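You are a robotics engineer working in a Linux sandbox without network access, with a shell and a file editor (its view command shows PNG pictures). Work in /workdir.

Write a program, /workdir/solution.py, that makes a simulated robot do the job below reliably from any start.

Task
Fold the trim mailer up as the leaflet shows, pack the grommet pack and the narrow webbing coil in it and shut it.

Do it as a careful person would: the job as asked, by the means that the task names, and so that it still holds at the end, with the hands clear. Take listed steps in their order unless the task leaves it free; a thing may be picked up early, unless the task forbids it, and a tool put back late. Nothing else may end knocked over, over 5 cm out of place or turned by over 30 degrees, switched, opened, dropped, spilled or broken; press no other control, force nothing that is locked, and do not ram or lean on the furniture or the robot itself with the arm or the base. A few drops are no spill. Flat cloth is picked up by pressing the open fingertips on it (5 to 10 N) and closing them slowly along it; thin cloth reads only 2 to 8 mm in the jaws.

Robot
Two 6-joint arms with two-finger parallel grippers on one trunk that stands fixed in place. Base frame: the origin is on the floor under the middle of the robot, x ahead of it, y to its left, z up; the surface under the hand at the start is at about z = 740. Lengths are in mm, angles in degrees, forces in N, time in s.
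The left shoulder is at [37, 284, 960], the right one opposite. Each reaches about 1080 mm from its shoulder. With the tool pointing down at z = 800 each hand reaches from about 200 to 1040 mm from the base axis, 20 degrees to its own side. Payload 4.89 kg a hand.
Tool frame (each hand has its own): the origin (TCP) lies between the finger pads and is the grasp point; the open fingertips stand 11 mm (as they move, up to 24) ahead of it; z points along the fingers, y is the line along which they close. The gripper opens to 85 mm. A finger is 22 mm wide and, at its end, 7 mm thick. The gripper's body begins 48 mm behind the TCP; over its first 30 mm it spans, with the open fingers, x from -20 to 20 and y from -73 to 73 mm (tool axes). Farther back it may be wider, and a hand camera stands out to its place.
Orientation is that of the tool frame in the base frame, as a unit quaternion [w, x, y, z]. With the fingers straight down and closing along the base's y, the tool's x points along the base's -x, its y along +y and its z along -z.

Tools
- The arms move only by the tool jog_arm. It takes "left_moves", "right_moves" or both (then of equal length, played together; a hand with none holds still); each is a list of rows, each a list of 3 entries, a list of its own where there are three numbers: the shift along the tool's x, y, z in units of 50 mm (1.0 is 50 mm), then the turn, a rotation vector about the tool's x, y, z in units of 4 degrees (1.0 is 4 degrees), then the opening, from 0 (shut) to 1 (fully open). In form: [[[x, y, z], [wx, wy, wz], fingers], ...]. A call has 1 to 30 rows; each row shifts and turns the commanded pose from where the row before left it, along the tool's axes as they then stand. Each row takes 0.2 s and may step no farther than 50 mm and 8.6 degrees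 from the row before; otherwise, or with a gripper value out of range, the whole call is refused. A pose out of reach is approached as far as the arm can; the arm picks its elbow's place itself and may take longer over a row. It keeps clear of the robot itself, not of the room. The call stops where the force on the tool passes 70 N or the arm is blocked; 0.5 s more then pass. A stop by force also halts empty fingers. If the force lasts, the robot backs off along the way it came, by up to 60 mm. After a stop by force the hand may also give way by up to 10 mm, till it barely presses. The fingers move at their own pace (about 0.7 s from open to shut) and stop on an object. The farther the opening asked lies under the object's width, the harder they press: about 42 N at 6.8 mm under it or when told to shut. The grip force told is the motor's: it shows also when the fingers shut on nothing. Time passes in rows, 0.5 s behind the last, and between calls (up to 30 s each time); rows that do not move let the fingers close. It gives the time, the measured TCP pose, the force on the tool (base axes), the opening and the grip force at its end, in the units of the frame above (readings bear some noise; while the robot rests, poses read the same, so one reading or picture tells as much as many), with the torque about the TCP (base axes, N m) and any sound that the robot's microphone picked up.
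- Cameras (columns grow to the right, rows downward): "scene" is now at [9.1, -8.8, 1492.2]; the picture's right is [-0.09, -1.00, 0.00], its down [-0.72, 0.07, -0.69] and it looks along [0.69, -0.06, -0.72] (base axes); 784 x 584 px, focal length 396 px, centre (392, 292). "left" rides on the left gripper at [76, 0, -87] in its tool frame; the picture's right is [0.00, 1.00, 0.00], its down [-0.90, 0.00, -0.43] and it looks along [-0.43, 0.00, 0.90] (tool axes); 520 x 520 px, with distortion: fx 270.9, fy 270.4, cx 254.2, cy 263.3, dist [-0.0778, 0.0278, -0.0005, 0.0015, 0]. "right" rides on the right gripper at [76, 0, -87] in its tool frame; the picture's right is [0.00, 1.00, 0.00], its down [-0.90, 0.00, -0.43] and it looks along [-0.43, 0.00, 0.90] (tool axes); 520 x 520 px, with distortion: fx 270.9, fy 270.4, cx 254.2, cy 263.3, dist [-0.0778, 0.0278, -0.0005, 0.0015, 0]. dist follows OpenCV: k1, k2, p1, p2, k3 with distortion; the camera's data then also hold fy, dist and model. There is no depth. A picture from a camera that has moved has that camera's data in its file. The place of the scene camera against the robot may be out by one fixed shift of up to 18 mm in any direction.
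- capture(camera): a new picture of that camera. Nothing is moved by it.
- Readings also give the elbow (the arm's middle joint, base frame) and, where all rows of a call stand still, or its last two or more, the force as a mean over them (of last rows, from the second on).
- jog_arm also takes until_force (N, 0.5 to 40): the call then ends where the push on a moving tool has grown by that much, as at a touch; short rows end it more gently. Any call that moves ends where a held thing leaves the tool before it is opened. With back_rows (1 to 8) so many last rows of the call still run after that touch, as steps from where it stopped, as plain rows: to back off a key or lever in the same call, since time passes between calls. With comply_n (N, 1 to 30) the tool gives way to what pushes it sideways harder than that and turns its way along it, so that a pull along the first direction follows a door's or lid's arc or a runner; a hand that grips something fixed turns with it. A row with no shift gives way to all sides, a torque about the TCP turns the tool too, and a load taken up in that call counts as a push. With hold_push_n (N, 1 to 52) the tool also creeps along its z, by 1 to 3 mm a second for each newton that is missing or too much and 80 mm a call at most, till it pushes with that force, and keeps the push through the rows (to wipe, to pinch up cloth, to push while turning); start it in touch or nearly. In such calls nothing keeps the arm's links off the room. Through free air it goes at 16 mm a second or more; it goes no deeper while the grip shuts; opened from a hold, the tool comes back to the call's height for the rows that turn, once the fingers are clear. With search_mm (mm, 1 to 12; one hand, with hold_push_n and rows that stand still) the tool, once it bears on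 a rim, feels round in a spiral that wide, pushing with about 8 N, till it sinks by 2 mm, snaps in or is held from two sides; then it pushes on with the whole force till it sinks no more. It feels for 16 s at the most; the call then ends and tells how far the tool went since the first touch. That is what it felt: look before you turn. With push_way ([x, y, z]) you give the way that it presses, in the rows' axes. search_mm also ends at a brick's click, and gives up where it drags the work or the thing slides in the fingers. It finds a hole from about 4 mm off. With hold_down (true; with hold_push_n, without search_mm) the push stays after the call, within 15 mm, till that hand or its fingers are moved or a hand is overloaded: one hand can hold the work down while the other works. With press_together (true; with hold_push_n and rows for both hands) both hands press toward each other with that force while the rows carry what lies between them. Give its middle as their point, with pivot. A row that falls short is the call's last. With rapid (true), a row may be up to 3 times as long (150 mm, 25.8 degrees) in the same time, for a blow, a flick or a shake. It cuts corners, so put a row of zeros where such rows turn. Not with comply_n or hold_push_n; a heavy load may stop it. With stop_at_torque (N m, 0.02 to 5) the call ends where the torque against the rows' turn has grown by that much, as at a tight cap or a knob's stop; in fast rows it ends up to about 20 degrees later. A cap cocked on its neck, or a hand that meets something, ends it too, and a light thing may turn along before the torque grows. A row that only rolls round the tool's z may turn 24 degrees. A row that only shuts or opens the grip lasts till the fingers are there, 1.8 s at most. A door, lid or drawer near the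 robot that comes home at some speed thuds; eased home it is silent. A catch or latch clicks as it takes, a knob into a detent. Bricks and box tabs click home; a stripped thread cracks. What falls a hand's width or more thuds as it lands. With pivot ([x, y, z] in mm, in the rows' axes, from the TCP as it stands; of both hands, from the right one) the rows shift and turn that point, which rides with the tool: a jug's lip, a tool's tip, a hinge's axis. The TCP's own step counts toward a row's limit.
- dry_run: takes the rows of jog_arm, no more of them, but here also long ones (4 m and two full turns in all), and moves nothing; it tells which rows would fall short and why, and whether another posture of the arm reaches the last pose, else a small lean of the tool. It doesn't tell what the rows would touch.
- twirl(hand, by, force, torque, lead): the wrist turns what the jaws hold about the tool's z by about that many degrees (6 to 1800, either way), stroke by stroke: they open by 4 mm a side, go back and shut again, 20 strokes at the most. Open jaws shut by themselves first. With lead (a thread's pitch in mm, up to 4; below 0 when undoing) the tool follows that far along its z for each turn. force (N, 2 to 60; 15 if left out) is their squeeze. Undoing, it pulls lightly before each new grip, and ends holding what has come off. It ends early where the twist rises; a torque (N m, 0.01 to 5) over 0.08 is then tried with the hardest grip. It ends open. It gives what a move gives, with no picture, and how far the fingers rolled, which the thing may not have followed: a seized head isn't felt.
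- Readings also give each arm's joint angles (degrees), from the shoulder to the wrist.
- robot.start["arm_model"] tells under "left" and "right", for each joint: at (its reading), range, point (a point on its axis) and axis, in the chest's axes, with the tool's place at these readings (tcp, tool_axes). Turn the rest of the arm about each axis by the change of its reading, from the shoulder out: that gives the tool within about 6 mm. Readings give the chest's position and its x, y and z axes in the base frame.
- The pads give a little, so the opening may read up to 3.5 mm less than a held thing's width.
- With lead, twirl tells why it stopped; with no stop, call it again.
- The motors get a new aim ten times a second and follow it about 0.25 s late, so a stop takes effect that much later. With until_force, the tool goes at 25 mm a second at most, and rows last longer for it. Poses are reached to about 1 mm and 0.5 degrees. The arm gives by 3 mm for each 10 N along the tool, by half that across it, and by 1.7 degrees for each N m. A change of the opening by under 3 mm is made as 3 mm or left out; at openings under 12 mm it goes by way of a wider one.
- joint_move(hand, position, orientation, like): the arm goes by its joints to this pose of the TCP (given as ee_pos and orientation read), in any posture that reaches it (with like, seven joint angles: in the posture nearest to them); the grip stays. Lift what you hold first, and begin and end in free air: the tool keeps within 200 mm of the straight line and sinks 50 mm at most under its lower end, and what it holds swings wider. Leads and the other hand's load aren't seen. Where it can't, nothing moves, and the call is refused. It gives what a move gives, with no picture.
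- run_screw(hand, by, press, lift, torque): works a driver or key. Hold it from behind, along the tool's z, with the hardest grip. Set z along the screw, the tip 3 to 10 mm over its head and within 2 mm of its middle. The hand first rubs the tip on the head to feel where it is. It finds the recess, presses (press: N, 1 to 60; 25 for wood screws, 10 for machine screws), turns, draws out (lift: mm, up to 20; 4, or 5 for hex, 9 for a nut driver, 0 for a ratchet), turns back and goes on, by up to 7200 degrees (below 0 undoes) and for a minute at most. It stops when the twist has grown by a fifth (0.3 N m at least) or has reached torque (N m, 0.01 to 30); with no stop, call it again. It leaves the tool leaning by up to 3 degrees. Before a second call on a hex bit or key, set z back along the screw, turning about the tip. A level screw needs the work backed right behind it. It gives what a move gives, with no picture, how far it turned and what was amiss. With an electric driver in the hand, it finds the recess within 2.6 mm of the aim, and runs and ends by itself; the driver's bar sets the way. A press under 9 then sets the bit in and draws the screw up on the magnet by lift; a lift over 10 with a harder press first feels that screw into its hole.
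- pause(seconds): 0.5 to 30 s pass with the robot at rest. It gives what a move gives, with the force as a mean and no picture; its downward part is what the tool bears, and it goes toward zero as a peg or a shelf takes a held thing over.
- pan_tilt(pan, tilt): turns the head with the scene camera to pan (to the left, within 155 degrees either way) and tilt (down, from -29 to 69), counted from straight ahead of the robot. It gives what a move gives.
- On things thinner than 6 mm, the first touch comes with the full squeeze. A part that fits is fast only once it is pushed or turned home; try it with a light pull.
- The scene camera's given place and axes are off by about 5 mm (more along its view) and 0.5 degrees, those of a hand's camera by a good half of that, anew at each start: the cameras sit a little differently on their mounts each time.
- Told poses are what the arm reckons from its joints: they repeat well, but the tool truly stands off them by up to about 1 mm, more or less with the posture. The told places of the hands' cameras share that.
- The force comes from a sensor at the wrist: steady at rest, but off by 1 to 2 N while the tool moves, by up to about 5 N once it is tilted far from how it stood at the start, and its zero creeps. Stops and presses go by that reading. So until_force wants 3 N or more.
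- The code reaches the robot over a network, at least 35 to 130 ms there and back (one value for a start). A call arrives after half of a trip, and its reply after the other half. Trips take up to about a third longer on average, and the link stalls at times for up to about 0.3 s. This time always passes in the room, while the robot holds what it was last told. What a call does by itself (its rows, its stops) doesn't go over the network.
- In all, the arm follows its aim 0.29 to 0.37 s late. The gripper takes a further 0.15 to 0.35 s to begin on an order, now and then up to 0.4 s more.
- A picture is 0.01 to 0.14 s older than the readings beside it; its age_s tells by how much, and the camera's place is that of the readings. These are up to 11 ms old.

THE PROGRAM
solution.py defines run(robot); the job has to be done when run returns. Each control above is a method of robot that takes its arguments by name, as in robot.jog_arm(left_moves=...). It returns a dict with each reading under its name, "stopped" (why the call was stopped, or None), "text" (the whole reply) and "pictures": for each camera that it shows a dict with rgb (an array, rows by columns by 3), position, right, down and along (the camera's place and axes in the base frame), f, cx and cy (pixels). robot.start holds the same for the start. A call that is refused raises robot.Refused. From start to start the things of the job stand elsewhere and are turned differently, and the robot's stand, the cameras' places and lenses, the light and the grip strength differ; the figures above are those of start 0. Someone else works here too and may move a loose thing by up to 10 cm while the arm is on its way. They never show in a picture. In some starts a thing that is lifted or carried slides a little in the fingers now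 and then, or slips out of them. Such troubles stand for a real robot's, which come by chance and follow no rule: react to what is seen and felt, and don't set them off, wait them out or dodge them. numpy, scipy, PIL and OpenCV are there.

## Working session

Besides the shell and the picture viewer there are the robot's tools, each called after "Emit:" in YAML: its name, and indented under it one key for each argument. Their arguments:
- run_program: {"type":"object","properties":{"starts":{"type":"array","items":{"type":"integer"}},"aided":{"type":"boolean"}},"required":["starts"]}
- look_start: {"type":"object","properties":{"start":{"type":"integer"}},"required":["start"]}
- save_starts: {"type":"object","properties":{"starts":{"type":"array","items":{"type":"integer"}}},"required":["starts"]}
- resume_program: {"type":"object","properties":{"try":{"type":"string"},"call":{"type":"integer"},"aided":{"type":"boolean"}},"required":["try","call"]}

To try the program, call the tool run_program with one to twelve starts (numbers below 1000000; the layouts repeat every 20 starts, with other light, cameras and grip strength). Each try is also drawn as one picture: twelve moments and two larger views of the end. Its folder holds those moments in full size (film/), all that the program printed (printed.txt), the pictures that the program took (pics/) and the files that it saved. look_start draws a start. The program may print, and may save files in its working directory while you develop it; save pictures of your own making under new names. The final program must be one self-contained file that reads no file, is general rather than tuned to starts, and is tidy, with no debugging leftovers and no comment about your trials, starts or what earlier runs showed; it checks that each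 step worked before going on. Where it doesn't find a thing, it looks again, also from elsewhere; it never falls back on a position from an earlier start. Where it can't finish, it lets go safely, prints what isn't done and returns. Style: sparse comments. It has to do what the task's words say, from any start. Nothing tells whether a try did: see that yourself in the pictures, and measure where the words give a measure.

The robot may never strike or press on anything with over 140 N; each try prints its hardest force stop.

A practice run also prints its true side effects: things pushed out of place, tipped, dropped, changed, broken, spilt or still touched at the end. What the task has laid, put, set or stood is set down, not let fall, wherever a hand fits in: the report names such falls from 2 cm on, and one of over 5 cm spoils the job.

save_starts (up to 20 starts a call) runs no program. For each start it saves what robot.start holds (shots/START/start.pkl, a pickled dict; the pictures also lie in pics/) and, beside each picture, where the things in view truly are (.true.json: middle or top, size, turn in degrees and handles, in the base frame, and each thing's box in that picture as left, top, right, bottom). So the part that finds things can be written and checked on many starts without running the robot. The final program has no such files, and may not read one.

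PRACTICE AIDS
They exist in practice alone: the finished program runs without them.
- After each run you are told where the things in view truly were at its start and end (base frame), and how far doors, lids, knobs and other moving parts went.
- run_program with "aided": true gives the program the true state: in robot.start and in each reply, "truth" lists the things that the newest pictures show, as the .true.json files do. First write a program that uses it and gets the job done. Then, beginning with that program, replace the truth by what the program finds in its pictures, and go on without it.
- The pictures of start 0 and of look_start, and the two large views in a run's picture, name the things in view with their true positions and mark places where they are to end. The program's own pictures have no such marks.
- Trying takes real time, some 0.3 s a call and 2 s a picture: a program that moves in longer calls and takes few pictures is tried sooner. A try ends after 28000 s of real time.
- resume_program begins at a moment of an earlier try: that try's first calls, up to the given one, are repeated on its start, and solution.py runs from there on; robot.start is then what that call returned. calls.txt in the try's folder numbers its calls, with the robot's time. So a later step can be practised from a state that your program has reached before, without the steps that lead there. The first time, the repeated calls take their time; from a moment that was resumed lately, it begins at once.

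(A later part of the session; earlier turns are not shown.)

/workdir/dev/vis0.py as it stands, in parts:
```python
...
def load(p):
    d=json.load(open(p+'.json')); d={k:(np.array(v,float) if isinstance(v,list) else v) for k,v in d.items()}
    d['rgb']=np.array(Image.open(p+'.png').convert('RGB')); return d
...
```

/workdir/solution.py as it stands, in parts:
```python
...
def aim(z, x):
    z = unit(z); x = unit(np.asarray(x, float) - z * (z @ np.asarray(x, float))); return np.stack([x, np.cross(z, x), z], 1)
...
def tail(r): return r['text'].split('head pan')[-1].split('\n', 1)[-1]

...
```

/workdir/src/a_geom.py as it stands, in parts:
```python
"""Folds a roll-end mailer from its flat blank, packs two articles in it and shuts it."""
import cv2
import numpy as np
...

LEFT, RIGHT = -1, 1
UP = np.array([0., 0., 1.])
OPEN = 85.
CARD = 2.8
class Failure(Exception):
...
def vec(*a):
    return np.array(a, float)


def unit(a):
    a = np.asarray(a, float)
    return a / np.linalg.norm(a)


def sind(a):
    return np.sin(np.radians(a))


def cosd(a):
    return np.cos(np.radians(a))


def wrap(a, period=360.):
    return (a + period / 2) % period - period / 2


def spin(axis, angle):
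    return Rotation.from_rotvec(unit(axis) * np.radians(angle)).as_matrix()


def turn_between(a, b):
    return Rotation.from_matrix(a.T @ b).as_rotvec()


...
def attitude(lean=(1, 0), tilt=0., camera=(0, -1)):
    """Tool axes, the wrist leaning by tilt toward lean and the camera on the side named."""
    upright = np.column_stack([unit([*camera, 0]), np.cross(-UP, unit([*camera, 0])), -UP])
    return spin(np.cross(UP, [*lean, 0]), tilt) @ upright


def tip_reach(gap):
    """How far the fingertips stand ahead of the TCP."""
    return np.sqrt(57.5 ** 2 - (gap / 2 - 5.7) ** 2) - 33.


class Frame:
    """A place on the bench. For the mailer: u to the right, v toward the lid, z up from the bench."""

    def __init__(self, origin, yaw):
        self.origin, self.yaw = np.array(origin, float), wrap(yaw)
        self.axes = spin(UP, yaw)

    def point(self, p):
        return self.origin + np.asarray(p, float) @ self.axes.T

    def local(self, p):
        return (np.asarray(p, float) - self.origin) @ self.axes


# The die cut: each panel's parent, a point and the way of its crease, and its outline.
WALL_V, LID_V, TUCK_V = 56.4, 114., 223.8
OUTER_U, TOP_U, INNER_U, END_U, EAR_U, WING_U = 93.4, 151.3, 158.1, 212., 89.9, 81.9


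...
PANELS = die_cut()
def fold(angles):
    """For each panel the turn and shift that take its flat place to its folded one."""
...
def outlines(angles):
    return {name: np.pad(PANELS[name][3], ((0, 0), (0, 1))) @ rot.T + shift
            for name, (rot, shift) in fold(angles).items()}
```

```bash
cd /workdir; cat shots/3/pics/000_right.json; echo; python3 - <<'E'
import pickle,json,numpy as np
s=pickle.load(open('shots/3/start.pkl','rb'))
print([k for k in s]); print({k:(v if k!='rgb' else v.shape) for k,v in s['pictures']['scene'].items()})
print(json.dumps(json.load(open('shots/3/pics/000_scene.true.json')))[:1500])
from PIL import Image
for i in range(20):
    T=json.load(open(f'shots/{i}/pics/000_scene.true.json')); T=T if isinstance(T,list) else T.get('things',T)
    p=pickle.load(open(f'shots/{i}/start.pkl','rb'))
    d={t['name']:t for t in T}
    print(i,[(np.round(d[n]['centre']).astype(int).tolist(),d[n].get('yaw')) if n in d else None for n in('trim mailer','grommet pack','narrow webbing coil')],np.round(p['left_ee_pos']),np.round(p['right_ee_pos']))
E
```

```text
{"position": [287.0, -659.8, 1087.0], "right": [-0.0019, 1.0, 0.0017], "down": [0.9028, 0.001, 0.4302], "along": [0.4302, 0.0023, -0.9028], "f": 270.9, "cx": 254.2, "cy": 263.3, "fy": 270.4, "dist": [-0.0778, 0.0278, -0.0005, 0.0015, 0], "model": "radial", "age_s": 0.041}
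['stopped', 'text', 'time_s', 'left_ee_pos', 'left_orientation', 'left_wrist_force', 'left_moment', 'left_width', 'left_gripper_force', 'left_joint angles', 'left_elbow', 'right_ee_pos', 'right_orientation', 'right_wrist_force', 'right_moment', 'right_width', 'right_gripper_force', 'right_joint angles', 'right_elbow', 'chest position', 'chest axes', 'head pan, tilt', 'pictures', 'arm_model']
{'position': array([   9.4,  -19.7, 1495.3]), 'right': array([-0.203 , -0.9792,  0.    ]), 'down': array([-0.6819,  0.1413, -0.7177]), 'along': array([ 0.7028, -0.1457, -0.6963]), 'f': 328.8, 'cx': 392.0, 'cy': 292.0, 'age_s': 0.021, 'rgb': (584, 784, 3)}
{"time_s": 0.0, "things": [{"name": "trim mailer", "centre": [705.0, -85.0, 741.0], "size": [186.0, 113.0, 3.0], "yaw": -101.0, "tilt": 0, "foot_top_z": [740.0, 743.0], "box": [330, 295, 393, 323]}, {"name": "grommet pack", "centre": [851.0, -490.0, 748.0], "size": [52.0, 80.0, 17.0], "yaw": -106.0, "tilt": 0, "foot_top_z": [740.0, 757.0], "box": [459, 253, 476, 271]}, {"name": "trim mailer inside", "top": [709.0, -85.0, 743.0], "size": [142.0, 86.0], "yaw": -101.0}, {"name": "narrow webbing coil", "centre": [878.0, 192.0, 748.0], "size": [56.0, 56.0, 16.0], "yaw": -110.0, "tilt": 0, "foot_top_z": [740.0, 756.0], "box": [264, 275, 282, 290]}, {"name": "trim mailer left front ear", "centre": [643.0, 44.0, 741.0], "handles": [[651.0, 62.0, 741.0]], "moves": "turns", "axis": [0.98, -0.18, 0.0], "pivot": [637.0, 20.0, 741.0], "now": -0.0, "shut_open": [90.0, 0.0], "box": [312, 323, 331, 338]}, {"name": "trim mailer left wall top", "centre": [733.0, 68.0, 741.0], "moves": "turns", "axis": [0.98, -0.18, 0.0], "pivot": [733.0, 64.0, 741.0], "now": 0.0, "shut_open": [90.0, 0.0], "box": [309, 297, 316, 323]}, {"name": "trim mailer front wall",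 "centre": [621.0, -69.0, 741.0], "moves": "turns", "axis": [0.18, 0.98, 0.0], "pivot": [649.0, -74.0, 741.0], "now": 0.0, "shut_open": [90.0, 0.0], "box": [329, 322, 392, 338]}, {"name": "trim mailer left inner wall", "centre": [739.0, 99.0, 741.0], "handles": [[743.0, 119.0, 741.0]], "moves": "turns", "axis": [0.98, -0.18, 0.0], "pivot": [734.0
0 [([695, -43, 741], -82.0), ([831, -257, 748], -155.0), ([815, 198, 748], -17.0)] [521. 205. 998.] [ 590. -294. 1028.]
1 [([669, -23, 741], -100.0), ([828, -299, 748], 153.0), ([876, 176, 748], 48.0)] [ 666.  234. 1032.] [ 612. -338. 1047.]
2 [([691, -113, 741], -114.0), ([938, -340, 748], 178.0), ([795, 179, 748], 158.0)] [ 574.  152. 1072.] [ 368. -656. 1015.]
3 [([705, -85, 741], -101.0), ([851, -490, 748], -106.0), ([878, 192, 748], -110.0)] [ 551.  105. 1059.] [ 364. -659. 1000.]
4 [([796, 55, 741], 159.0), ([925, -329, 748], 6.0), ([871, 224, 748], -90.0)] [ 628.  236. 1040.] [ 710. -349.  988.]
5 [([690, 30, 741], -90.0), ([751, -246, 748], 20.0), ([818, 324, 748], -70.0)] [615. 226. 988.] [ 534. -172.  986.]
6 [([683, 57, 741], -96.0), ([725, -352, 748], -121.0), ([827, 286, 748], 138.0)] [564. 317. 998.] [ 614. -178. 1055.]
7 [([709, 98, 741], -57.0), ([955, -186, 748], -112.0), ([813, 382, 748], 9.0)] [ 675.  407. 1029.] [ 412. -572. 1151.]
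8 [([717, -42, 741], -105.0), ([783, -232, 748], -83.0), ([910, 322, 748], 166.0)] [ 640.  335. 1066.] [ 685. -274.  998.]
9 [([756, 97, 741], 140.0), ([970, -309, 748], -40.0), ([902, 260, 748], -57.0)] [ 651.  370. 1075.] [ 642. -229. 1065.]
10 [([726, 7, 741], -100.0), ([918, -275, 748], -109.0), ([861, 225, 748], -125.0)] [ 693.  237. 1006.] [ 614. -337. 1029.]
11 [([736, 57, 741], -89.0), ([856, -204, 748], -73.0), ([979, 309, 748], 103.0)] [628. 344. 994.] [ 408. -591.  973.]
12 [([722, -8, 741], -57.0), ([784, -384, 748], 83.0), ([818, 298, 748], -154.0)] [ 667.  283. 1081.] [ 575. -205.  986.]
13 [([699, -1, 741], -63.0), ([839, -225, 748], 83.0), ([708, 278, 748], -68.0)] [ 521.  208. 1033.] [ 568. -174. 1045.]
14 [([727, -114, 741], -76.0), ([850, -407, 748], 66.0), ([818, 207, 748], 129.0)] [ 551.  101. 1022.] [ 550. -380. 1047.]
15 [([809, -31, 741], 98.0), ([773, -346, 748], -116.0), ([906, 212, 748], 126.0)] [ 513.  226. 1038.] [ 540. -317. 1016.]
16 [([715, 60, 741], -92.0), ([916, -247, 748], 18.0), ([916, 291, 748], 93.0)] [ 635.  297. 1047.] [ 617. -156. 1028.]
17 [([768, 76, 741], 153.0), ([940, -302, 748], 87.0), ([829, 324, 748], -113.0)] [ 691.  346. 1067.] [ 684. -284.  979.]
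18 [([781, 3, 741], 156.0), ([931, -197, 748], -61.0), ([926, 150, 748], -36.0)] [567. 212. 993.] [ 626. -245. 1029.]
19 [([763, -52, 741], 34.0), ([852, -241, 748], 45.0), ([667, 276, 748], 125.0)] [ 597.  298. 1017.] [ 575. -249. 1072.]
```

```bash
cd /workdir; cat > src/b_sight.py <<'E'


# ---------------------------------------------------------------- pictures

class View:
    """One picture. mount corrects the camera's told place: a shift and a turn in its own axes."""

    def __init__(self, name, shot, mount):
        self.name, self.mount = name, mount
        self.rgb = np.asarray(shot['rgb'])[..., :3].astype(np.float32)
        self.place = np.array(shot['position'], float)
        self.axes = Rotation.from_matrix(np.column_stack(
            [shot['right'], shot['down'], shot['along']])).as_matrix()
        self.focal = vec(shot['f'], shot.get('fy') or shot['f'])
        self.centre = vec(shot['cx'], shot['cy'])
        self.dist = np.zeros(5) if shot.get('dist') is None else np.array(shot['dist'], float)
        self.warmth = self.rgb[..., 0] - self.rgb[..., 2]
        red, green, blue = cv2.split(cv2.GaussianBlur(self.rgb, (0, 0), .7))
        hue, sat, val = cv2.split(cv2.cvtColor(cv2.merge([red, green, blue]) / 255, cv2.COLOR_RGB2HSV))
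        self.bench = (hue > 185) & (hue < 245) & (sat > .08) & (val > .12)
        self.masks = {
            'card': (hue > 22) & (hue < 44) & (sat > .28) & (sat < .72) & (val > .25),
            'pack': (hue > 44) & (hue < 66) & (sat > .45) & (val > .3),
            'coil': ((hue > 350) | (hue < 26)) & (sat > .58) & (val > .28)}

    def eye(self):
        return self.place + self.axes @ self.mount[:3]

    def project(self, points):
        axes = self.axes @ Rotation.from_rotvec(np.radians(self.mount[3:])).as_matrix()
        seen = (np.asarray(points, float) - self.eye()) @ axes
        depth = np.maximum(seen[..., 2], 20.)
        x, y = np.clip(seen[..., 0] / depth, -3, 3), np.clip(seen[..., 1] / depth, -3, 3)
        k1, k2, p1, p2, k3 = self.dist
        r = x * x + y * y
        gain = 1 + r * (k1 + r * (k2 + r * k3))
        bent = np.stack([x * gain + 2 * p1 * x * y + p2 * (r + 2 * x * x),
                         y * gain + 2 * p2 * x * y + p1 * (r + 2 * y * y)], -1)
        return self.centre + self.focal * bent

    def inside(self, pixels, margin=0):
        size = vec(*self.warmth.shape[::-1])
        return ((pixels >= margin) & (pixels <= size - 1 - margin)).all(-1)

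    def sample(self, image, pixels):
        where = pixels.astype(np.float32).reshape(len(pixels), -1, 2)
        return cv2.remap(image.astype(np.float32), where, None, cv2.INTER_LINEAR).reshape(pixels.shape[:-1])

    def chart(self, image, xs, ys, z):
        """The image laid onto a level plane; rows run along x, columns along y."""
        grid = np.stack(np.broadcast_arrays(xs[:, None], ys[None, :], z), -1)
        return self.sample(image, self.project(grid))

    def paint(self, solids):
        mask = np.zeros(self.warmth.shape, np.uint8)
        for top, bottom in solids:
            a, b = (np.round(self.project(face) * 8).astype(np.int32) for face in (top, bottom))
            sides = np.stack([a, np.roll(a, 1, 0), np.roll(b, 1, 0), b], 1)
            for face in [a, b, *sides]:
                cv2.fillPoly(mask, [face], 1, shift=3)
        return mask


def densify(outline, step):
    """Points along a closed outline, with the way it runs at each, clear of its corners."""
    points, ways = [], []
    for a, b in zip(np.array(outline, float), np.roll(np.array(outline, float), -1, 0)):
        n = int(np.linalg.norm(b - a) / step)
        points += [a + (b - a) * (k + .5) / n for k in range(n)]
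        ways += [unit(b - a)] * n
    return np.pad(points, ((0, 0), (0, 1))), np.pad(ways, ((0, 0), (0, 1)))


RIMS = {name: densify(panel[3], 5.) for name, panel in PANELS.items()}
RIM_PANEL = [name for name, (points, _) in RIMS.items() for _ in points]


def card_rims(frame, angles):
    """Points on the middle of every card edge, with the edge's way and the panel's normal."""
    points, ways, normals = [], [], []
    for name, (rot, shift) in fold(angles).items():
        points.append(RIMS[name][0] @ rot.T + shift)
        ways.append(RIMS[name][1] @ rot.T)
        normals.append(np.tile(rot[:, 2], (len(points[-1]), 1)))
    return frame.point(np.vstack(points)), np.vstack(ways) @ frame.axes.T, np.vstack(normals) @ frame.axes.T


def card_solids(frame, angles):
    placed = fold(angles)
    return [tuple(frame.point(outline + s * CARD / 2 * placed[name][0][:, 2]) for s in (1, -1))
            for name, outline in outlines(angles).items()]


def find_edges(view, pixels, outward, reach):
    """Along each outward line, where the warm card gives way to the blue bench."""
    steps = np.arange(-reach - 3, reach + 3.01, .5)
    line = pixels[:, None] + outward[:, None] * steps[None, :, None]
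    warmth = view.sample(view.warmth, line)
    bench, card = view.sample(view.bench, line), view.sample(view.masks['card'], line)
    drop = (warmth[:, 4:-8] - warmth[:, 8:-4]) * (bench[:, 12:] > .5) * (card[:, :-12] > .5)
    best = np.argmax(drop * (1 - .3 * np.abs(steps[6:-6]) / reach), 1)
    rows = np.arange(len(pixels))
    window = warmth[rows[:, None], best[:, None] + np.arange(13)]
    high, low = window[:, :2].mean(1), window[:, -2:].mean(1)
    share = np.clip((window - low[:, None]) / np.maximum(high - low, 1)[:, None], 0, 1)
    return steps[best] - .25 + share.sum(1) / 2, (drop[rows, best] > 15) & (high - low > 30)


def match_outline(view, frame, angles, reach):
    """Pairs the model's outline against the bench with the one in the picture."""
    points, ways, normals = card_rims(frame, angles)
    middle = view.project(points)
    along = view.project(points + ways) - middle
    across = along[:, ::-1] * [1, -1] / np.maximum(np.linalg.norm(along, axis=1), 1e-6)[:, None]
    model = view.paint(card_solids(frame, angles))
    thick = ((view.project(points + normals * CARD / 2) - middle) * across).sum(1)
    clear = np.abs(thick)[:, None] + 2.
    covered = [view.sample(model, middle + s * across * clear) > .5 for s in (1, -1)]
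    side = np.where(covered[0], -1, 1)
    face, outward = np.where(thick * side > 0, CARD / 2, -CARD / 2), across * side[:, None]
    pixels = view.project(points + normals * face[:, None])
    keep = np.flatnonzero((covered[0] != covered[1]) & view.inside(pixels, 5)
                          & (view.sample(model, pixels + 4 * outward) < .5))
    if not len(keep):
        return keep, face[keep], outward[keep], pixels[keep]
    offset, found = find_edges(view, pixels[keep], outward[keep], reach)
    keep = keep[found]
    return keep, face[keep], outward[keep], pixels[keep] + outward[keep] * offset[found, None]


def fit_card(views, frame, angles, loose=(), calibrate=(), reaches=(10, 5, 3)):
    """Fits the mailer's place, the loose creases and the named cameras' mounts to the pictures.

    Returns the frame, the angles and, for each panel, how many edge points agree.
    """
    mounts = list({view.name: view.mount for view in views if view.name in calibrate}.values())
    start = np.concatenate([frame.origin[:2], [frame.yaw], [angles.get(n, 0.) for n in loose], *mounts])
    spread = np.concatenate([[30, 30, 10], [20] * len(loose), [4, 4, 4, .5, .5, .5] * len(mounts)])
    prior = np.where(np.arange(len(start)) < 3 + len(loose), start, 0.)

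    def state(x):
        for k, mount in enumerate(mounts):
            mount[:] = x[3 + len(loose) + 6 * k:][:6]
        return Frame([x[0], x[1], frame.origin[2]], x[2]), {**angles, **dict(zip(loose, x[3:]))}

    def misses(x, matches):
        points, _, normals = card_rims(*state(x))
        return np.concatenate([
            ((view.project(points[keep] + normals[keep] * face[:, None]) - found) * outward).sum(1)
            for view, (keep, face, outward, found) in zip(views, matches)])

    x = start
    for reach in reaches:
        matches = [match_outline(view, *state(x), reach) for view in views]
        x = least_squares(lambda y: np.r_[misses(y, matches), (y - prior) / spread], x, loss='soft_l1',
                          f_scale=reach / 6, x_scale=spread, max_nfev=12).x
    good = np.concatenate([match[0] for match in matches])[np.abs(misses(x, matches)) < 1.3]
    return (*state(x), Counter(RIM_PANEL[k] for k in good))


def search_blank(view, z):
    """The rough place of the flat blank, at any turn."""
    cell = 4.
    xs, ys = np.arange(200, 1400, cell), np.arange(-800, 800, cell)
    votes = view.chart(view.masks['card'], xs, ys, z) - view.chart(view.bench, xs, ys, z)
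    best = (-np.inf,)
    for yaw in range(0, 360, 4):
        shape = np.zeros((161, 161), np.uint8)
        for outline in outlines({}).values():
            corners = (outline @ spin(UP, yaw).T)[:, 1::-1] / cell + 80
            cv2.fillPoly(shape, [np.round(corners).astype(np.int32)], 1)
        ring = cv2.dilate(shape, np.ones((13, 13), np.uint8)) - shape
        pattern = (shape / shape.sum() - ring / ring.sum()).astype(np.float32)
        _, score, _, (col, row) = cv2.minMaxLoc(cv2.matchTemplate(votes, pattern, cv2.TM_CCORR))
        best = max(best, (score / 2, xs[row + 80], ys[col + 80], yaw))
    return Frame([best[1], best[2], z], best[3]), best[0]
E
sed -i 's/^import cv2$/from collections import Counter, namedtuple\n\nimport cv2/' src/a_geom.py
cat > dev/v.py <<'E'
import json,pickle,time,sys,glob
from PIL import Image
for f in ('a_geom','b_sight'): exec(open('/workdir/src/%s.py'%f).read())
np.set_printoptions(suppress=True,linewidth=170,precision=2)
def load(p,mount=None):
    d=json.load(open(p+'.json')); d['rgb']=np.array(Image.open(p+'.png').convert('RGB'))
    return View(p.split('_')[-1],d,np.zeros(6) if mount is None else mount)
def truth(i):
    return {t['name']:t for t in json.load(open('/workdir/shots/%d/pics/000_scene.true.json'%i))['things']}
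def overlay(v,frame,angles,S=2,reach=3):
    im=cv2.resize(v.rgb.astype(np.uint8),None,fx=S,fy=S,interpolation=cv2.INTER_CUBIC)
    for o in outlines(angles).values():
        P=densify(o[:,:2],3)[0] if 0 else np.vstack([np.linspace(a,b,8) for a,b in zip(o,np.roll(o,-1,0))])
        cv2.polylines(im,[np.round(((v.project(frame.point(P))+.5)*S-.5)*8).astype(np.int32)],True,(255,255,255),1,cv2.LINE_AA,3)
    for p in match_outline(v,frame,angles,reach)[3]: cv2.circle(im,tuple(np.round((p+.5)*S-.5).astype(int).tolist()),1,(255,0,0),-1)
    return im
def sheet(ims,n=3,path='/workdir/z.png'):
    ims=list(ims); h=max(i.shape[0] for i in ims); w=max(i.shape[1] for i in ims)
    ims=[np.pad(i,((0,h-i.shape[0]),(0,w-i.shape[1]),(0,0))) for i in ims]
    while len(ims)%n: ims.append(np.zeros_like(ims[0]))
    Image.fromarray(np.vstack([np.hstack(ims[i:i+n]) for i in range(0,len(ims),n)])).save(path)
E
cat > dev/t1.py <<'E'
exec(open('/workdir/dev/v.py').read())
for i in range(20):
    v=load('shots/%d/pics/000_scene'%i); t=time.time()
    F,sc=search_blank(v,740.); t1=time.time()
    G,_,n=fit_card([v],F,{},reaches=(6,4,3))
    T=truth(i)['trim mailer']
    print(i,'%.2f'%sc,F.origin[:2]-T['centre'][:2],'%.1f'%wrap(F.yaw-T['yaw']),G.origin[:2]-T['centre'][:2],'%.1f'%wrap(G.yaw-T['yaw']),sum(n.values()),'%.1f %.1f'%(t1-t,time.time()-t1))
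E
python3 dev/t1.py
```

```text
0 0.82 [ 5. -1.] 2.0 [0.72 3.03] 0.3 257 0.5 0.1
1 0.83 [ 15. -21.] 0.0 [ 10.37 -20.68] -0.2 243 0.4 0.1
2 0.82 [1. 5.] -2.0 [-4.39  0.81] -0.5 252 0.4 0.1
3 0.90 [15. 13.] 1.0 [13.98 15.64] 0.5 269 0.4 0.1
4 0.90 [ 4. 21.] 1.0 [ 2.85 18.51] 0.5 274 0.4 0.1
5 0.90 [-14.   6.] -2.0 [-14.77   3.39] -0.3 270 0.5 0.1
6 0.87 [ 5. -5.] 0.0 [ 2.98 -6.1 ] 0.2 269 0.4 0.1
7 0.83 [ 7. 14.] 1.0 [ 1.48 14.54] -0.1 260 0.4 0.1
8 0.44 [-5. -2.] 1.0 [-9.99 -2.97] 0.1 40 0.4 0.1
9 0.80 [24. -1.] 0.0 [18.27  0.64] -0.2 236 0.4 0.1
10 0.89 [10. -3.] 0.0 [ 8.92 -3.24] 0.1 268 0.5 0.1
11 0.88 [4. 7.] 1.0 [1.04 8.92] -0.4 268 0.4 0.1
12 0.89 [ 6. -8.] 1.0 [ 3.63 -8.5 ] 0.6 274 0.4 0.1
13 0.83 [ 1. -3.] -1.0 [-1.01 -3.57] -0.0 174 0.4 0.1
14 0.87 [  9. -14.] 0.0 [  9.03 -13.12] 0.3 263 0.5 0.1
15 0.79 [15. -5.] -2.0 [14.57 -4.62] -0.6 209 0.5 0.1
16 0.81 [21. 20.] 0.0 [16.47 20.8 ] -0.3 128 0.4 0.1
17 0.86 [28.  4.] -1.0 [22.32  3.97] 0.3 219 0.4 0.1
18 0.91 [-1.  1.] 0.0 [-3.15  0.9 ] 0.1 274 0.4 0.1
19 0.80 [25.  0.] -2.0 [22.4   1.26] -0.2 225 0.4 0.1
```

```bash
cd /workdir; cat > dev/t2.py <<'E'
exec(open('/workdir/dev/v.py').read())
def hsv(c): return cv2.cvtColor(np.float32(c).reshape(1,1,3)/255,cv2.COLOR_RGB2HSV).ravel()
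for i in range(20):
    T=truth(i); m=T['trim mailer']; F=Frame([*m['centre'][:2],740],m['yaw']); s=''
    for cam in('scene','left','right'):
        v=load('shots/%d/pics/000_%s'%(i,cam))
        G=fit_card([v],search_blank(v,740.)[0],{})[0] if cam=='scene' else F
        def col(P):
            p=v.project(P); p=p[v.inside(p,2)]
            if not len(p): return '     -      '
            c=v.rgb[p[:,1].round().astype(int),p[:,0].round().astype(int)]; c=c[c.max(1)>70]
            if not len(c): return '     -      '
            h=hsv(np.median(c,0)); return '%3d %.2f %.2f'%tuple(h)
        g=np.stack(np.meshgrid(np.arange(-70,71,10),np.arange(-90,200,10),[2]),-1).reshape(-1,3)
        b=np.stack(np.meshgrid([-200,-170,170,200],np.arange(130,170,5),[0]),-1).reshape(-1,3)
        ring=np.array([(18*cosd(a),18*sind(a),8) for a in range(0,360,20)])
        s+=' | '+cam[0]+' c'+col(G.point(g))+' b'+col(G.point(b))
        for n,k in(('grommet pack','p'),('narrow webbing coil','o')):
            if (cam=='scene' or (cam=='left')==(k=='o')): s+=' '+k+col(np.array(T[n]['centre'])+ring+G.origin-F.origin)
    print(i,s)
E
python3 dev/t2.py
```

```text
0  | s c 32 0.49 0.91 b209 0.11 0.57 p 51 0.60 1.00 o 23 0.75 0.97 | l c 36 0.41 0.92 b195 0.18 0.60 o 24 0.69 1.00 | r c 32 0.48 0.89 b206 0.17 0.56 p 49 0.66 1.00
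1  | s c 38 0.34 0.97 b207 0.34 0.75 p 59 0.51 1.00 o 25 0.65 1.00 | l c 35 0.31 0.98 b214 0.36 0.82 o 25 0.65 0.99 | r c 37 0.30 0.80 b212 0.38 0.64 p 55 0.59 0.92
2  | s c 39 0.37 0.71 b206 0.34 0.56 p 50 0.72 0.93 o 22 0.71 0.79 | l c 41 0.33 0.80 b208 0.37 0.68 o 23 0.70 0.86 | r c 38 0.34 0.80 b     -       p     -      
3  | s c 35 0.34 0.80 b211 0.35 0.65 p 54 0.57 0.97 o 22 0.69 0.85 | l c 34 0.37 0.82 b211 0.30 0.66 o 23 0.71 0.87 | r c 36 0.35 0.78 b     -       p 55 0.59 0.88
4  | s c 38 0.40 0.80 b206 0.33 0.61 p 51 0.68 1.00 o 23 0.73 0.88 | l c 38 0.39 0.76 b205 0.29 0.60 o 23 0.72 0.86 | r c 37 0.42 0.73 b204 0.34 0.53 p 48 0.80 0.94
5  | s c 39 0.32 0.79 b209 0.39 0.67 p 60 0.32 0.95 o 24 0.67 0.88 | l c 36 0.34 0.84 b210 0.34 0.72 o 23 0.69 0.91 | r c 39 0.33 0.81 b208 0.37 0.69 p 58 0.38 0.98
6  | s c 34 0.40 0.85 b210 0.30 0.62 p 51 0.51 1.00 o 22 0.72 0.95 | l c 35 0.40 0.79 b208 0.31 0.60 o 22 0.70 0.90 | r c 35 0.38 0.89 b211 0.33 0.69 p 59 0.34 1.00
7  | s c 36 0.40 0.99 b207 0.29 0.74 p 59 0.45 1.00 o 25 0.69 0.99 | l c 33 0.45 0.98 b207 0.19 0.71 o 24 0.72 1.00 | r c 35 0.43 0.86 b207 0.28 0.65 p     -      
8  | s c 38 0.27 0.82 b204 0.36 0.67 p 51 0.61 0.98 o 23 0.65 0.88 | l c 34 0.33 0.79 b120 0.01 0.40 o 22 0.69 0.89 | r c 35 0.32 0.69 b192 0.24 0.51 p 47 0.73 0.79
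9  | s c 35 0.41 0.72 b213 0.29 0.52 p 49 0.63 0.93 o 22 0.73 0.78 | l c 34 0.41 0.80 b 38 0.16 0.55 o 22 0.73 0.88 | r c 34 0.43 0.91 b211 0.10 0.62 p 58 0.61 1.00
10  | s c 36 0.41 0.89 b204 0.26 0.65 p 59 0.49 1.00 o 23 0.73 0.96 | l c 36 0.37 0.89 b208 0.31 0.69 o 23 0.71 0.95 | r c 33 0.39 0.83 b210 0.30 0.62 p 50 0.60 0.98
11  | s c 37 0.36 0.85 b208 0.32 0.67 p 56 0.51 1.00 o 23 0.69 0.92 | l c 36 0.39 0.82 b208 0.31 0.61 o 24 0.71 0.86 | r c     -       b     -       p 49 0.18 0.33
12  | s c 34 0.35 0.82 b211 0.36 0.69 p 59 0.46 1.00 o 21 0.72 0.86 | l c 35 0.36 0.74 b211 0.34 0.65 o 21 0.71 0.80 | r c 37 0.35 0.76 b210 0.37 0.67 p 59 0.01 0.29
13  | s c 41 0.38 0.70 b206 0.36 0.60 p 49 0.69 0.98 o 23 0.69 0.78 | l c 39 0.40 0.69 b209 0.35 0.52 o 23 0.73 0.79 | r c 38 0.39 0.70 b207 0.36 0.57 p 49 0.78 0.98
14  | s c 33 0.42 0.91 b209 0.22 0.66 p 56 0.45 1.00 o 24 0.72 0.93 | l c 36 0.40 0.88 b206 0.26 0.65 o 24 0.68 0.94 | r c 37 0.37 0.83 b207 0.32 0.65 p 58 0.51 0.96
15  | s c 36 0.42 0.89 b206 0.27 0.63 p 58 0.48 1.00 o 24 0.70 0.95 | l c 39 0.39 1.00 b204 0.26 0.78 o 27 0.66 0.99 | r c 35 0.42 0.87 b206 0.27 0.57 p 54 0.56 0.97
16  | s c 35 0.39 0.76 b209 0.31 0.60 p 51 0.63 0.90 o 23 0.69 0.84 | l c 34 0.41 0.66 b209 0.27 0.50 o 22 0.73 0.75 | r c 35 0.40 0.78 b208 0.30 0.59 p 51 0.60 0.97
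17  | s c 37 0.38 0.75 b207 0.28 0.56 p 53 0.59 0.91 o 24 0.70 0.81 | l c 36 0.39 0.92 b 44 0.07 0.64 o 22 0.72 0.98 | r c 36 0.39 1.00 b206 0.31 0.71 p 59 0.59 1.00
18  | s c 37 0.36 0.82 b189 0.14 0.55 p 59 0.57 1.00 o 23 0.69 0.94 | l c 36 0.40 0.71 b198 0.22 0.54 o 22 0.71 0.82 | r c 35 0.39 0.76 b100 0.14 0.47 p 52 0.64 1.00
19  | s c 34 0.41 0.78 b210 0.27 0.58 p 48 0.66 0.98 o 23 0.72 0.88 | l c 37 0.35 0.75 b208 0.33 0.64 o 23 0.71 0.87 | r c 33 0.43 0.85 b215 0.21 0.60 p 50 0.70 1.00
```

```bash
cd /workdir; python3 - <<'E'
import re
s=open('src/b_sight.py').read()
s=s.replace("""        self.bench = (hue > 185) & (hue < 245) & (sat > .08) & (val > .12)
        self.masks = {
            'card': (hue > 22) & (hue < 44) & (sat > .28) & (sat < .72) & (val > .25),
            'pack': (hue > 44) & (hue < 66) & (sat > .45) & (val > .3),
            'coil': ((hue > 350) | (hue < 26)) & (sat > .58) & (val > .28)}
""","""        self.bench = (hue > 170) & (hue < 250) & (sat > .05) & (val > .2)
        pack = (hue < 70) & (hue + 22 * sat > 57.5) & (hue > 42) & (sat > .22) & (val > .35)
        coil = ((hue > 350) | (hue < 29)) & (sat > .58) & (val > .28)
        card = (hue > 22) & (hue < 50) & (sat > .17) & (val > .25) & ~pack & ~coil
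        self.masks = {'card': card, 'pack': pack, 'coil': coil}
""")
open('src/b_sight.py','w').write(s)
s=open('src/a_geom.py').read()
s=s.replace("""        return (np.asarray(p, float) - self.origin) @ self.axes
""","""        return (np.asarray(p, float) - self.origin) @ self.axes

    def pose(self, tip, rot, gap=0., finger=0):
        \"\"\"The pose that puts the point between the fingertips, or the tip of one pad, at tip.\"\"\"
        rot = self.axes @ rot
        return Pose(self.point(tip) - rot @ [0, finger * gap / 2, tip_reach(gap)], rot, gap)
""")
s=s.replace("""class Frame:
""","""class Pose(namedtuple('Pose', 'tcp rot gap')):
    def shifted(self, shift):
        return self._replace(tcp=self.tcp + shift)

    def tip(self, finger=0):
        return self.tcp + self.rot @ [0, finger * self.gap / 2, tip_reach(self.gap)]


class Frame:
""")
s=s.replace("LEFT, RIGHT = -1, 1\n","LEFT, RIGHT = -1, 1\nSIDES = {LEFT: 'left', RIGHT: 'right'}\n")
open('src/a_geom.py','w').write(s)
E
python3 dev/t1.py | awk '{print $1,$2,$(NF-2)}' | tr '\n' ';'
cat > src/c_rig.py <<'E'


# ---------------------------------------------------------------- the robot

DOWN = np.diag([-1., 1., -1.])


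def split_turn(rot):
    """The tool's lean off the vertical, and its roll away from camera-toward-the-robot."""
    axis = np.cross(-UP, rot[:, 2])
    lean = axis / max(np.linalg.norm(axis), 1e-9) * np.arccos(np.clip(-rot[2, 2], -1, 1))
    level = Rotation.from_rotvec(-lean).as_matrix() @ rot
    return np.r_[lean, np.arctan2(-level[1, 0], -level[0, 0])]


def join_turn(turn):
    return Rotation.from_rotvec(turn[:3]).as_matrix() @ spin(UP, np.degrees(turn[3])) @ DOWN


def glide(start, goal, step):
    """Poses along a straight line; the wrist never rolls round by the far side."""
    a, b = split_turn(start.rot), split_turn(goal.rot)
    count = int(max(np.linalg.norm(goal.tcp - start.tcp) / step - 1e-6, 0)) + 1
    while True:
        poses = [Pose(start.tcp + (goal.tcp - start.tcp) * t, join_turn(a + (b - a) * t), goal.gap)
                 for t in np.linspace(0, 1, count + 1)]
        if all(np.linalg.norm(turn_between(p.rot, q.rot)) < np.radians(8.4) for p, q in zip(poses, poses[1:])):
            return poses[1:]
        count += 1


class Rig:
    def __init__(self, robot):
        self.robot, self.reading = robot, robot.start
        self.mounts = {name: np.zeros(6) for name in ('scene', 'left', 'right')}
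        self.aim = {side: self.pose(side) for side in SIDES}
        self.zero = {side: np.zeros(3) for side in SIDES}
        self.clicks = 0

    def read(self, side, what):
        return np.array(self.reading[f'{SIDES[side]}_{what}'], float)

    def pose(self, side):
        rot = Rotation.from_quat(np.roll(self.read(side, 'orientation'), -1)).as_matrix()
        return Pose(self.read(side, 'ee_pos'), rot, float(np.clip(self.read(side, 'width'), 0, OPEN)))

    def force(self, side):
        return self.read(side, 'wrist_force') - self.zero[side]

    def tare(self, side):
        self.zero[side] = self.read(side, 'wrist_force')

    def rebase(self, side):
        self.aim[side] = self.pose(side)._replace(gap=self.aim[side].gap)

    def wait(self, seconds):
        while seconds > 0:
            self.reading = self.robot.pause(seconds=float(np.clip(seconds, .5, 30)))
            seconds -= 30

    def look(self, camera):
        name = SIDES.get(camera, camera)
        return View(name, self.robot.capture(camera=name)['pictures'][name], self.mounts[name])

    def play(self, paths, **options):
        """Runs one row for each pose. Returns why the robot stopped early, if it did."""
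        length = max(map(len, paths.values()))
        paths = {side: path + path[-1:] * (length - len(path)) for side, path in paths.items()}
        for first in range(0, length, 30):
            moves = {}
            for side, path in paths.items():
                rows = moves[SIDES[side] + '_moves'] = []
                for pose in path[first:first + 30]:
                    last, self.aim[side] = self.aim[side], pose
                    rows.append([((pose.tcp - last.tcp) @ last.rot / 50).tolist(),
                                 (np.degrees(turn_between(last.rot, pose.rot)) / 4).tolist(),
                                 float(np.clip(pose.gap / OPEN, 0, 1))])
            self.reading = self.robot.jog_arm(**moves, **options)
            self.clicks += 'click' in self.reading['text'].lower()
            if self.reading['stopped']:
                for side in paths:
                    self.rebase(side)
                return self.reading['stopped']
        return None

    def path(self, side, poses, step):
        ends = [self.aim[side], *poses]
        return [pose for a, b in zip(ends, ends[1:]) for pose in glide(a, b, step)]

    def push(self, side, *poses, step=12., **options):
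        """A move in touch with the work."""
        return self.play({side: self.path(side, poses, step)}, **options)

    def travel(self, goals, step=48.):
        """A move of one hand or both through free air."""
        stopped = self.play({side: self.path(side, poses, step) for side, poses in goals.items()})
        for side, poses in goals.items():
            self.rebase(side)
            self.tare(side)
            if stopped or np.linalg.norm(self.aim[side].tcp - poses[-1].tcp) > 20:
                raise Failure(f'the {SIDES[side]} hand did not get where it was sent ({stopped})')

    def move(self, side, *poses, step=48.):
        self.travel({side: poses}, step)

    def grip(self, side, gap):
        self.play({side: [self.aim[side]._replace(gap=gap)]})
        return float(self.read(side, 'width'))

    def feel(self, side, shift, step=2., newtons=4.):
        """Moves on until something is touched."""
        return bool(self.push(side, self.aim[side].shifted(shift), step=step, until_force=newtons))

    def bear(self, side, load, slack=3., tries=3):
        """Leans on what the fingers touch with this force, by the arm's own give."""
        for _ in range(tries):
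            missing = load + self.force(side)
            if np.linalg.norm(missing) < slack:
                break
            rot = self.aim[side].rot
            self.push(side, self.aim[side].shifted(rot @ (missing @ rot * [.15, .15, .3])), step=4.)
        return -self.force(side) @ unit(load)
E
cat > dev/tail.py <<'E'


import time
np.set_printoptions(suppress=True, precision=1, linewidth=170)
SHORT = {'left': 'L', 'right': 'R', 'front': 'F', 'back': 'B', 'outer': 'o', 'inner': 'i', 'wall': '', 'top': 't', 'ear': 'e', 'lid': 'lid', 'wing': 'wg', 'flap': ''}
def T(rig): return {t['name']: t for t in rig.reading.get('truth') or []}
def tr(rig, tag='', side=None, F=None):
    D = T(rig)
    s = ' '.join(''.join(SHORT.get(w, w) for w in n.split()[2:]) + '=%d' % round(t['now']) for n, t in sorted(D.items()) if 'now' in t and abs(t['now']) > 1.4)
    m = D.get('trim mailer')
    m = '%s y%d%s' % (','.join('%d' % a for a in m['centre'][:2]), m['yaw'], ' t%d' % m['tilt'] if m['tilt'] else '') if m else ''
    ax = F.axes if F else np.eye(3)
    f = ' '.join('%s(%s)' % ('LR'[k > 0], ','.join('%.0f' % a for a in rig.force(k) @ ax)) for k in SIDES)
    snd = [l for l in rig.reading['text'].split('\n') if 'sound' in l.lower() or 'click' in l.lower()]
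    print('%5.1f %s | %s | %s | %s' % (rig.reading['time_s'], tag, s, m, f), (F.local(rig.pose(side).tip()) if F else rig.pose(side).tcp) if side else '', snd or '', rig.reading['stopped'] and rig.reading['stopped'][:50] or '')
def true_frame(rig, z=740.):
    m = T(rig)['trim mailer']
    return Frame([*m['centre'][:2], z], m['yaw'])
E
cat > dev/build.sh <<'E'
#!/bin/bash
# usage: build.sh [dev tail]
cd /workdir
cat src/[a-z]_*.py > solution.py
[ -n "$1" ] && cat dev/tail.py "$1" >> solution.py
python3 -m py_compile solution.py
E
chmod +x dev/build.sh
```

```text
0 0.81 258;1 0.83 245;2 0.83 255;3 0.93 269;4 0.91 274;5 0.92 273;6 0.88 269;7 0.83 262;8 0.88 266;9 0.80 232;10 0.90 268;11 0.91 271;12 0.91 277;13 0.82 176;14 0.87 264;15 0.78 210;16 0.78 131;17 0.86 220;18 0.94 277;19 0.79 226;
```

```bash
cd /workdir; cat >> src/b_sight.py <<'E'


def find_bench_edge(view, z):
    """The near edge of the bench top, as a frame on it with v pointing inward."""
    xs, ys = np.arange(380., 760.), np.arange(-330., 331., 6.)
    warmth, bench = view.chart(view.warmth, xs, ys, z), view.chart(view.bench, xs, ys, z) > .5
    if bench.sum() < 500:
        return None
    blue = (bench & (warmth < np.median(warmth[bench]) / 2)).astype(np.float32)
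    other = 1 - blue - view.chart(view.masks['card'], xs, ys, z)
    seen = view.chart(np.ones_like(view.warmth), xs, ys, z)
    before, after = cv2.blur(other * seen, (1, 21))[:-22], cv2.blur(blue, (1, 21))[22:]
    rows = np.argmax(before + after, 0)
    sure = (before + after).max(0) > 1.8
    x, y = xs[rows[sure] + 11], ys[sure]
    if len(x) < 15:
        return None
    near = np.percentile(x, 30)
    line = least_squares(lambda p: p[0] + p[1] * y - x, [near, 0.], loss='cauchy', f_scale=2.)
    if (np.abs(line.fun) < 4).sum() < 15:
        return None
    return Frame([line.x[0], 0, z], -90 - np.degrees(np.arctan(line.x[1])))
E
cat > src/d_job.py <<'E'


# ---------------------------------------------------------------- the job

BENCH_Z = 740.
BENCH_DEPTH = 390.
OVERHANG = 30.
BLANK = np.vstack(list(outlines({}).values()))


def rolled(angle):
    """The fingers straight down, the camera turned this far from the front toward the right."""
    return attitude(camera=(sind(angle), -cosd(angle)))


class Job:
    def __init__(self, robot):
        self.rig = Rig(robot)
        self.box = self.bench = None
        self.angles = {}

    def rest_pose(self, side):
        return Frame([430, 0, BENCH_Z], -90).pose((side * 450, 0, 270), rolled(0), OPEN)

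    def find_blank(self):
        rig = self.rig
        for pan, tilt in ((0, 46), (0, 46), (12, 50), (-12, 42)):
            rig.reading = rig.robot.pan_tilt(pan=pan, tilt=tilt)
            view = rig.look('scene')
            frame, score = search_blank(view, BENCH_Z)
            if score > .65:
                self.box = fit_card([view], frame, {}, reaches=(6, 4, 3))[0]
                return
            rig.travel({side: [self.rest_pose(side)] for side in SIDES})
        raise Failure('the blank was not found')

    def survey_blank(self, side, roll=0.):
        """Looks at the flat blank from above and notes where it and the bench edge are."""
        rig = self.rig
        for attempt in range(3):
            middle = self.box.point((0, 30, 0))
            over = Frame([min(middle[0], 760), middle[1], middle[2]], -90)
            rig.move(side, over.pose((0, 0, 230 + 30 * attempt), rolled(roll + 25 * attempt), OPEN))
            view = rig.look(side)
            frame, score = search_blank(view, self.box.origin[2])
            frame, _, support = fit_card([view], frame, {})
            self.bench = self.bench or find_bench_edge(view, frame.origin[2])
            if score > .5 and sum(support.values()) > 110:
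                self.box = frame
                if self.bench:
                    return view
        raise Failure('the blank was not seen clearly from above')

    def work_place(self):
        return Frame(self.bench.point((0, 113 - OVERHANG, 0)), self.bench.yaw)

    def drag_way(self):
        """The blank's places on its way to the front edge, clear of the back of the bench."""
        goal = self.work_place()
        turn = wrap(goal.yaw - self.box.yaw)
        start, end = self.bench.local(self.box.origin), self.bench.local(goal.origin)
        count = int(max(abs(turn) / 6, np.linalg.norm(end - start) / 20, 2)) + 1
        way = []
        for t in np.linspace(0, 1, count + 1):
            place, yaw = start + (end - start) * t, self.box.yaw + turn * t
            depth = (BLANK @ spin(UP, yaw - self.bench.yaw).T)[:, 1].max()
            place[1] = min(place[1], BENCH_DEPTH - depth)
            way.append(Frame(self.bench.point(place), yaw))
        return way, turn

    def touch_down(self, side, pose):
        """Sets the fingers on the card at this pose."""
        self.rig.move(side, pose.shifted(60 * UP), pose.shifted(7 * UP))
        if not self.rig.feel(side, -16 * UP):
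            raise Failure('the fingers found no card to press on')

    def drag_blank(self, side):
        rig = self.rig
        way, turn = self.drag_way()
        grip = spin(UP, self.bench.yaw - self.box.yaw) @ rolled(-turn / 2)
        pose = self.box.pose((0, 0, CARD), grip, OPEN)
        self.touch_down(side, pose)
        self.box.origin[2] = self.bench.origin[2] = rig.pose(side).tip()[2] - CARD
        rig.bear(side, -14 * UP)
        sunk = (rig.aim[side].tcp - pose.tcp)[2]
        rig.push(side, *[place.pose((0, 0, 0), grip, OPEN).shifted(
            (pose.tip()[2] + sunk - place.origin[2]) * UP) for place in way], step=25.)
        rig.move(side, rig.aim[side].shifted(30 * UP))
        self.box = Frame([*way[-1].origin[:2], self.box.origin[2]], way[-1].yaw)

    def line_up(self):
        """Brings the blank square to the front edge of the bench, its front wall overhanging."""
        side = RIGHT if self.box.origin[1] < 0 else LEFT
        self.rig.travel({-side: [self.rest_pose(-side)]})
        for attempt in range(5):
            self.survey_blank(side)
            off = self.work_place().local(self.box.origin)
            if attempt and abs(off[0]) < 20 and abs(off[1]) < 5 and abs(wrap(self.box.yaw - self.bench.yaw)) < 2.5:
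                return side
            self.drag_blank(side)
        raise Failure('the blank could not be lined up')

    def calibrate(self, first):
        """The flat blank, seen from several sides, tells how each camera truly sits."""
        rig, views = self.rig, []
        for roll, height in ((60, 190), (-50, 230)):
            rig.travel({side: [self.box.pose((side * 150, 20, height), spin(UP, 0) @ attitude(
                (side, 0), 15, (side * sind(roll), -cosd(roll))), OPEN)] for side in SIDES})
            views += [rig.look(side) for side in SIDES]
        frame, _, support = fit_card(views, self.box, {}, calibrate=SIDES.values())
        if sum(support.values()) < 300:
            raise Failure('the cameras could not be set by the blank')
        self.box = frame
E
cat > dev/e1.py <<'E'

def run(robot):
    job = Job(robot); rig = job.rig; t0 = time.time()
    job.find_blank(); print('scene', job.box.origin, job.box.yaw); tr(rig)
    sv, dg = job.survey_blank, job.drag_blank
    def survey(*a, **k):
        v = sv(*a, **k); print('seen', job.box.origin, round(job.box.yaw, 2), 'bench', job.bench.origin, round(job.bench.yaw, 2)); tr(rig); return v
    job.survey_blank = survey
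    side = job.line_up()
    job.calibrate(side); print('cal', job.box.origin, job.box.yaw, {k: np.round(v, 2).tolist() for k, v in rig.mounts.items()}); tr(rig)
    rig.look('scene'); tr(rig)
    print({n: t['centre'] for n, t in T(rig).items()})
    print('real', t0, time.time() - t0)
E
dev/build.sh dev/e1.py; cat > dev/t3.py <<'E'
exec(open('/workdir/dev/v.py').read())
for p in ['runs/002_start0/pics/003_right','runs/002_start0/pics/006_right','runs/003_start0/pics/006_right']+['shots/%d/pics/000_%s'%(i,c) for i in range(0,20,3) for c in('left','right')]:
    v=load(p); B=find_bench_edge(v,740.); F,sc=search_blank(v,740.); G,_,n=fit_card([v],F,{})
    print(p,B and (B.origin,round(B.yaw,2)),round(sc,2),G.origin,round(G.yaw,2),sum(n.values()))
E
python3 dev/t3.py
```

```text
runs/002_start0/pics/003_right None 0.75 [694.52 -41.81 740.  ] -81.95 78
runs/002_start0/pics/006_right None 0.67 [692.07 -38.18 740.  ] -82.16 87
runs/003_start0/pics/006_right None 0.33 [693.12 -46.16 740.  ] -81.39 52
shots/0/pics/000_left None 0.63 [691.65 -48.37 740.  ] -82.12 178
shots/0/pics/000_right None 0.64 [695.91 -41.85 740.  ] -81.29 116
shots/3/pics/000_left None 0.77 [703.62 -89.43 740.  ] -100.19 110
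shots/3/pics/000_right None 0.21 [ 732.69 -246.38  740.  ] -92.85 12
shots/6/pics/000_left None 0.58 [686.44  54.33 740.  ] -96.15 111
shots/6/pics/000_right (array([544.24,   0.  , 740.  ]), np.float64(-90.05)) 0.78 [677.05  55.69 740.  ] -95.79 150
shots/9/pics/000_left (array([549.93,   0.  , 740.  ]), np.float64(-89.66)) 0.66 [755.03  93.72 740.  ] 139.82 120
shots/9/pics/000_right (array([547.09,   0.  , 740.  ]), np.float64(-89.92)) 0.66 [753.04  94.54 740.  ] 139.57 150
shots/12/pics/000_left (array([546.62,   0.  , 740.  ]), np.float64(-89.79)) 0.78 [718.48 -10.55 740.  ] -56.2 164
shots/12/pics/000_right (array([549.49,   0.  , 740.  ]), np.float64(-89.94)) 0.68 [719.49  -6.22 740.  ] -56.47 208
shots/15/pics/000_left None 0.61 [806.65 -35.68 740.  ] 97.69 194
shots/15/pics/000_right None 0.58 [811.27 -29.69 740.  ] 97.57 138
shots/18/pics/000_left None 0.61 [778.91   4.43 740.  ] 156.53 175
shots/18/pics/000_right (array([544.92,   0.  , 740.  ]), np.float64(-89.79)) 0.82 [775.15   3.92 740.  ] 156.25 218
```

```bash
cd /workdir; cat > dev/t3.py <<'E'
exec(open('/workdir/dev/v.py').read())
ims=[]
for p in ['runs/002_start0/pics/006_right','shots/0/pics/000_left','shots/15/pics/000_left']:
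    v=load(p); F,sc=search_blank(v,740.); G,_,n=fit_card([v],F,{})
    ims.append(overlay(v,G,{},1)); ims.append((np.stack([v.masks['card'],v.masks['pack']|v.masks['coil'],v.bench],-1)*255).astype(np.uint8))
sheet(ims[::2]+ims[1::2])
E
python3 dev/t3.py
```

```text
(no output)
```

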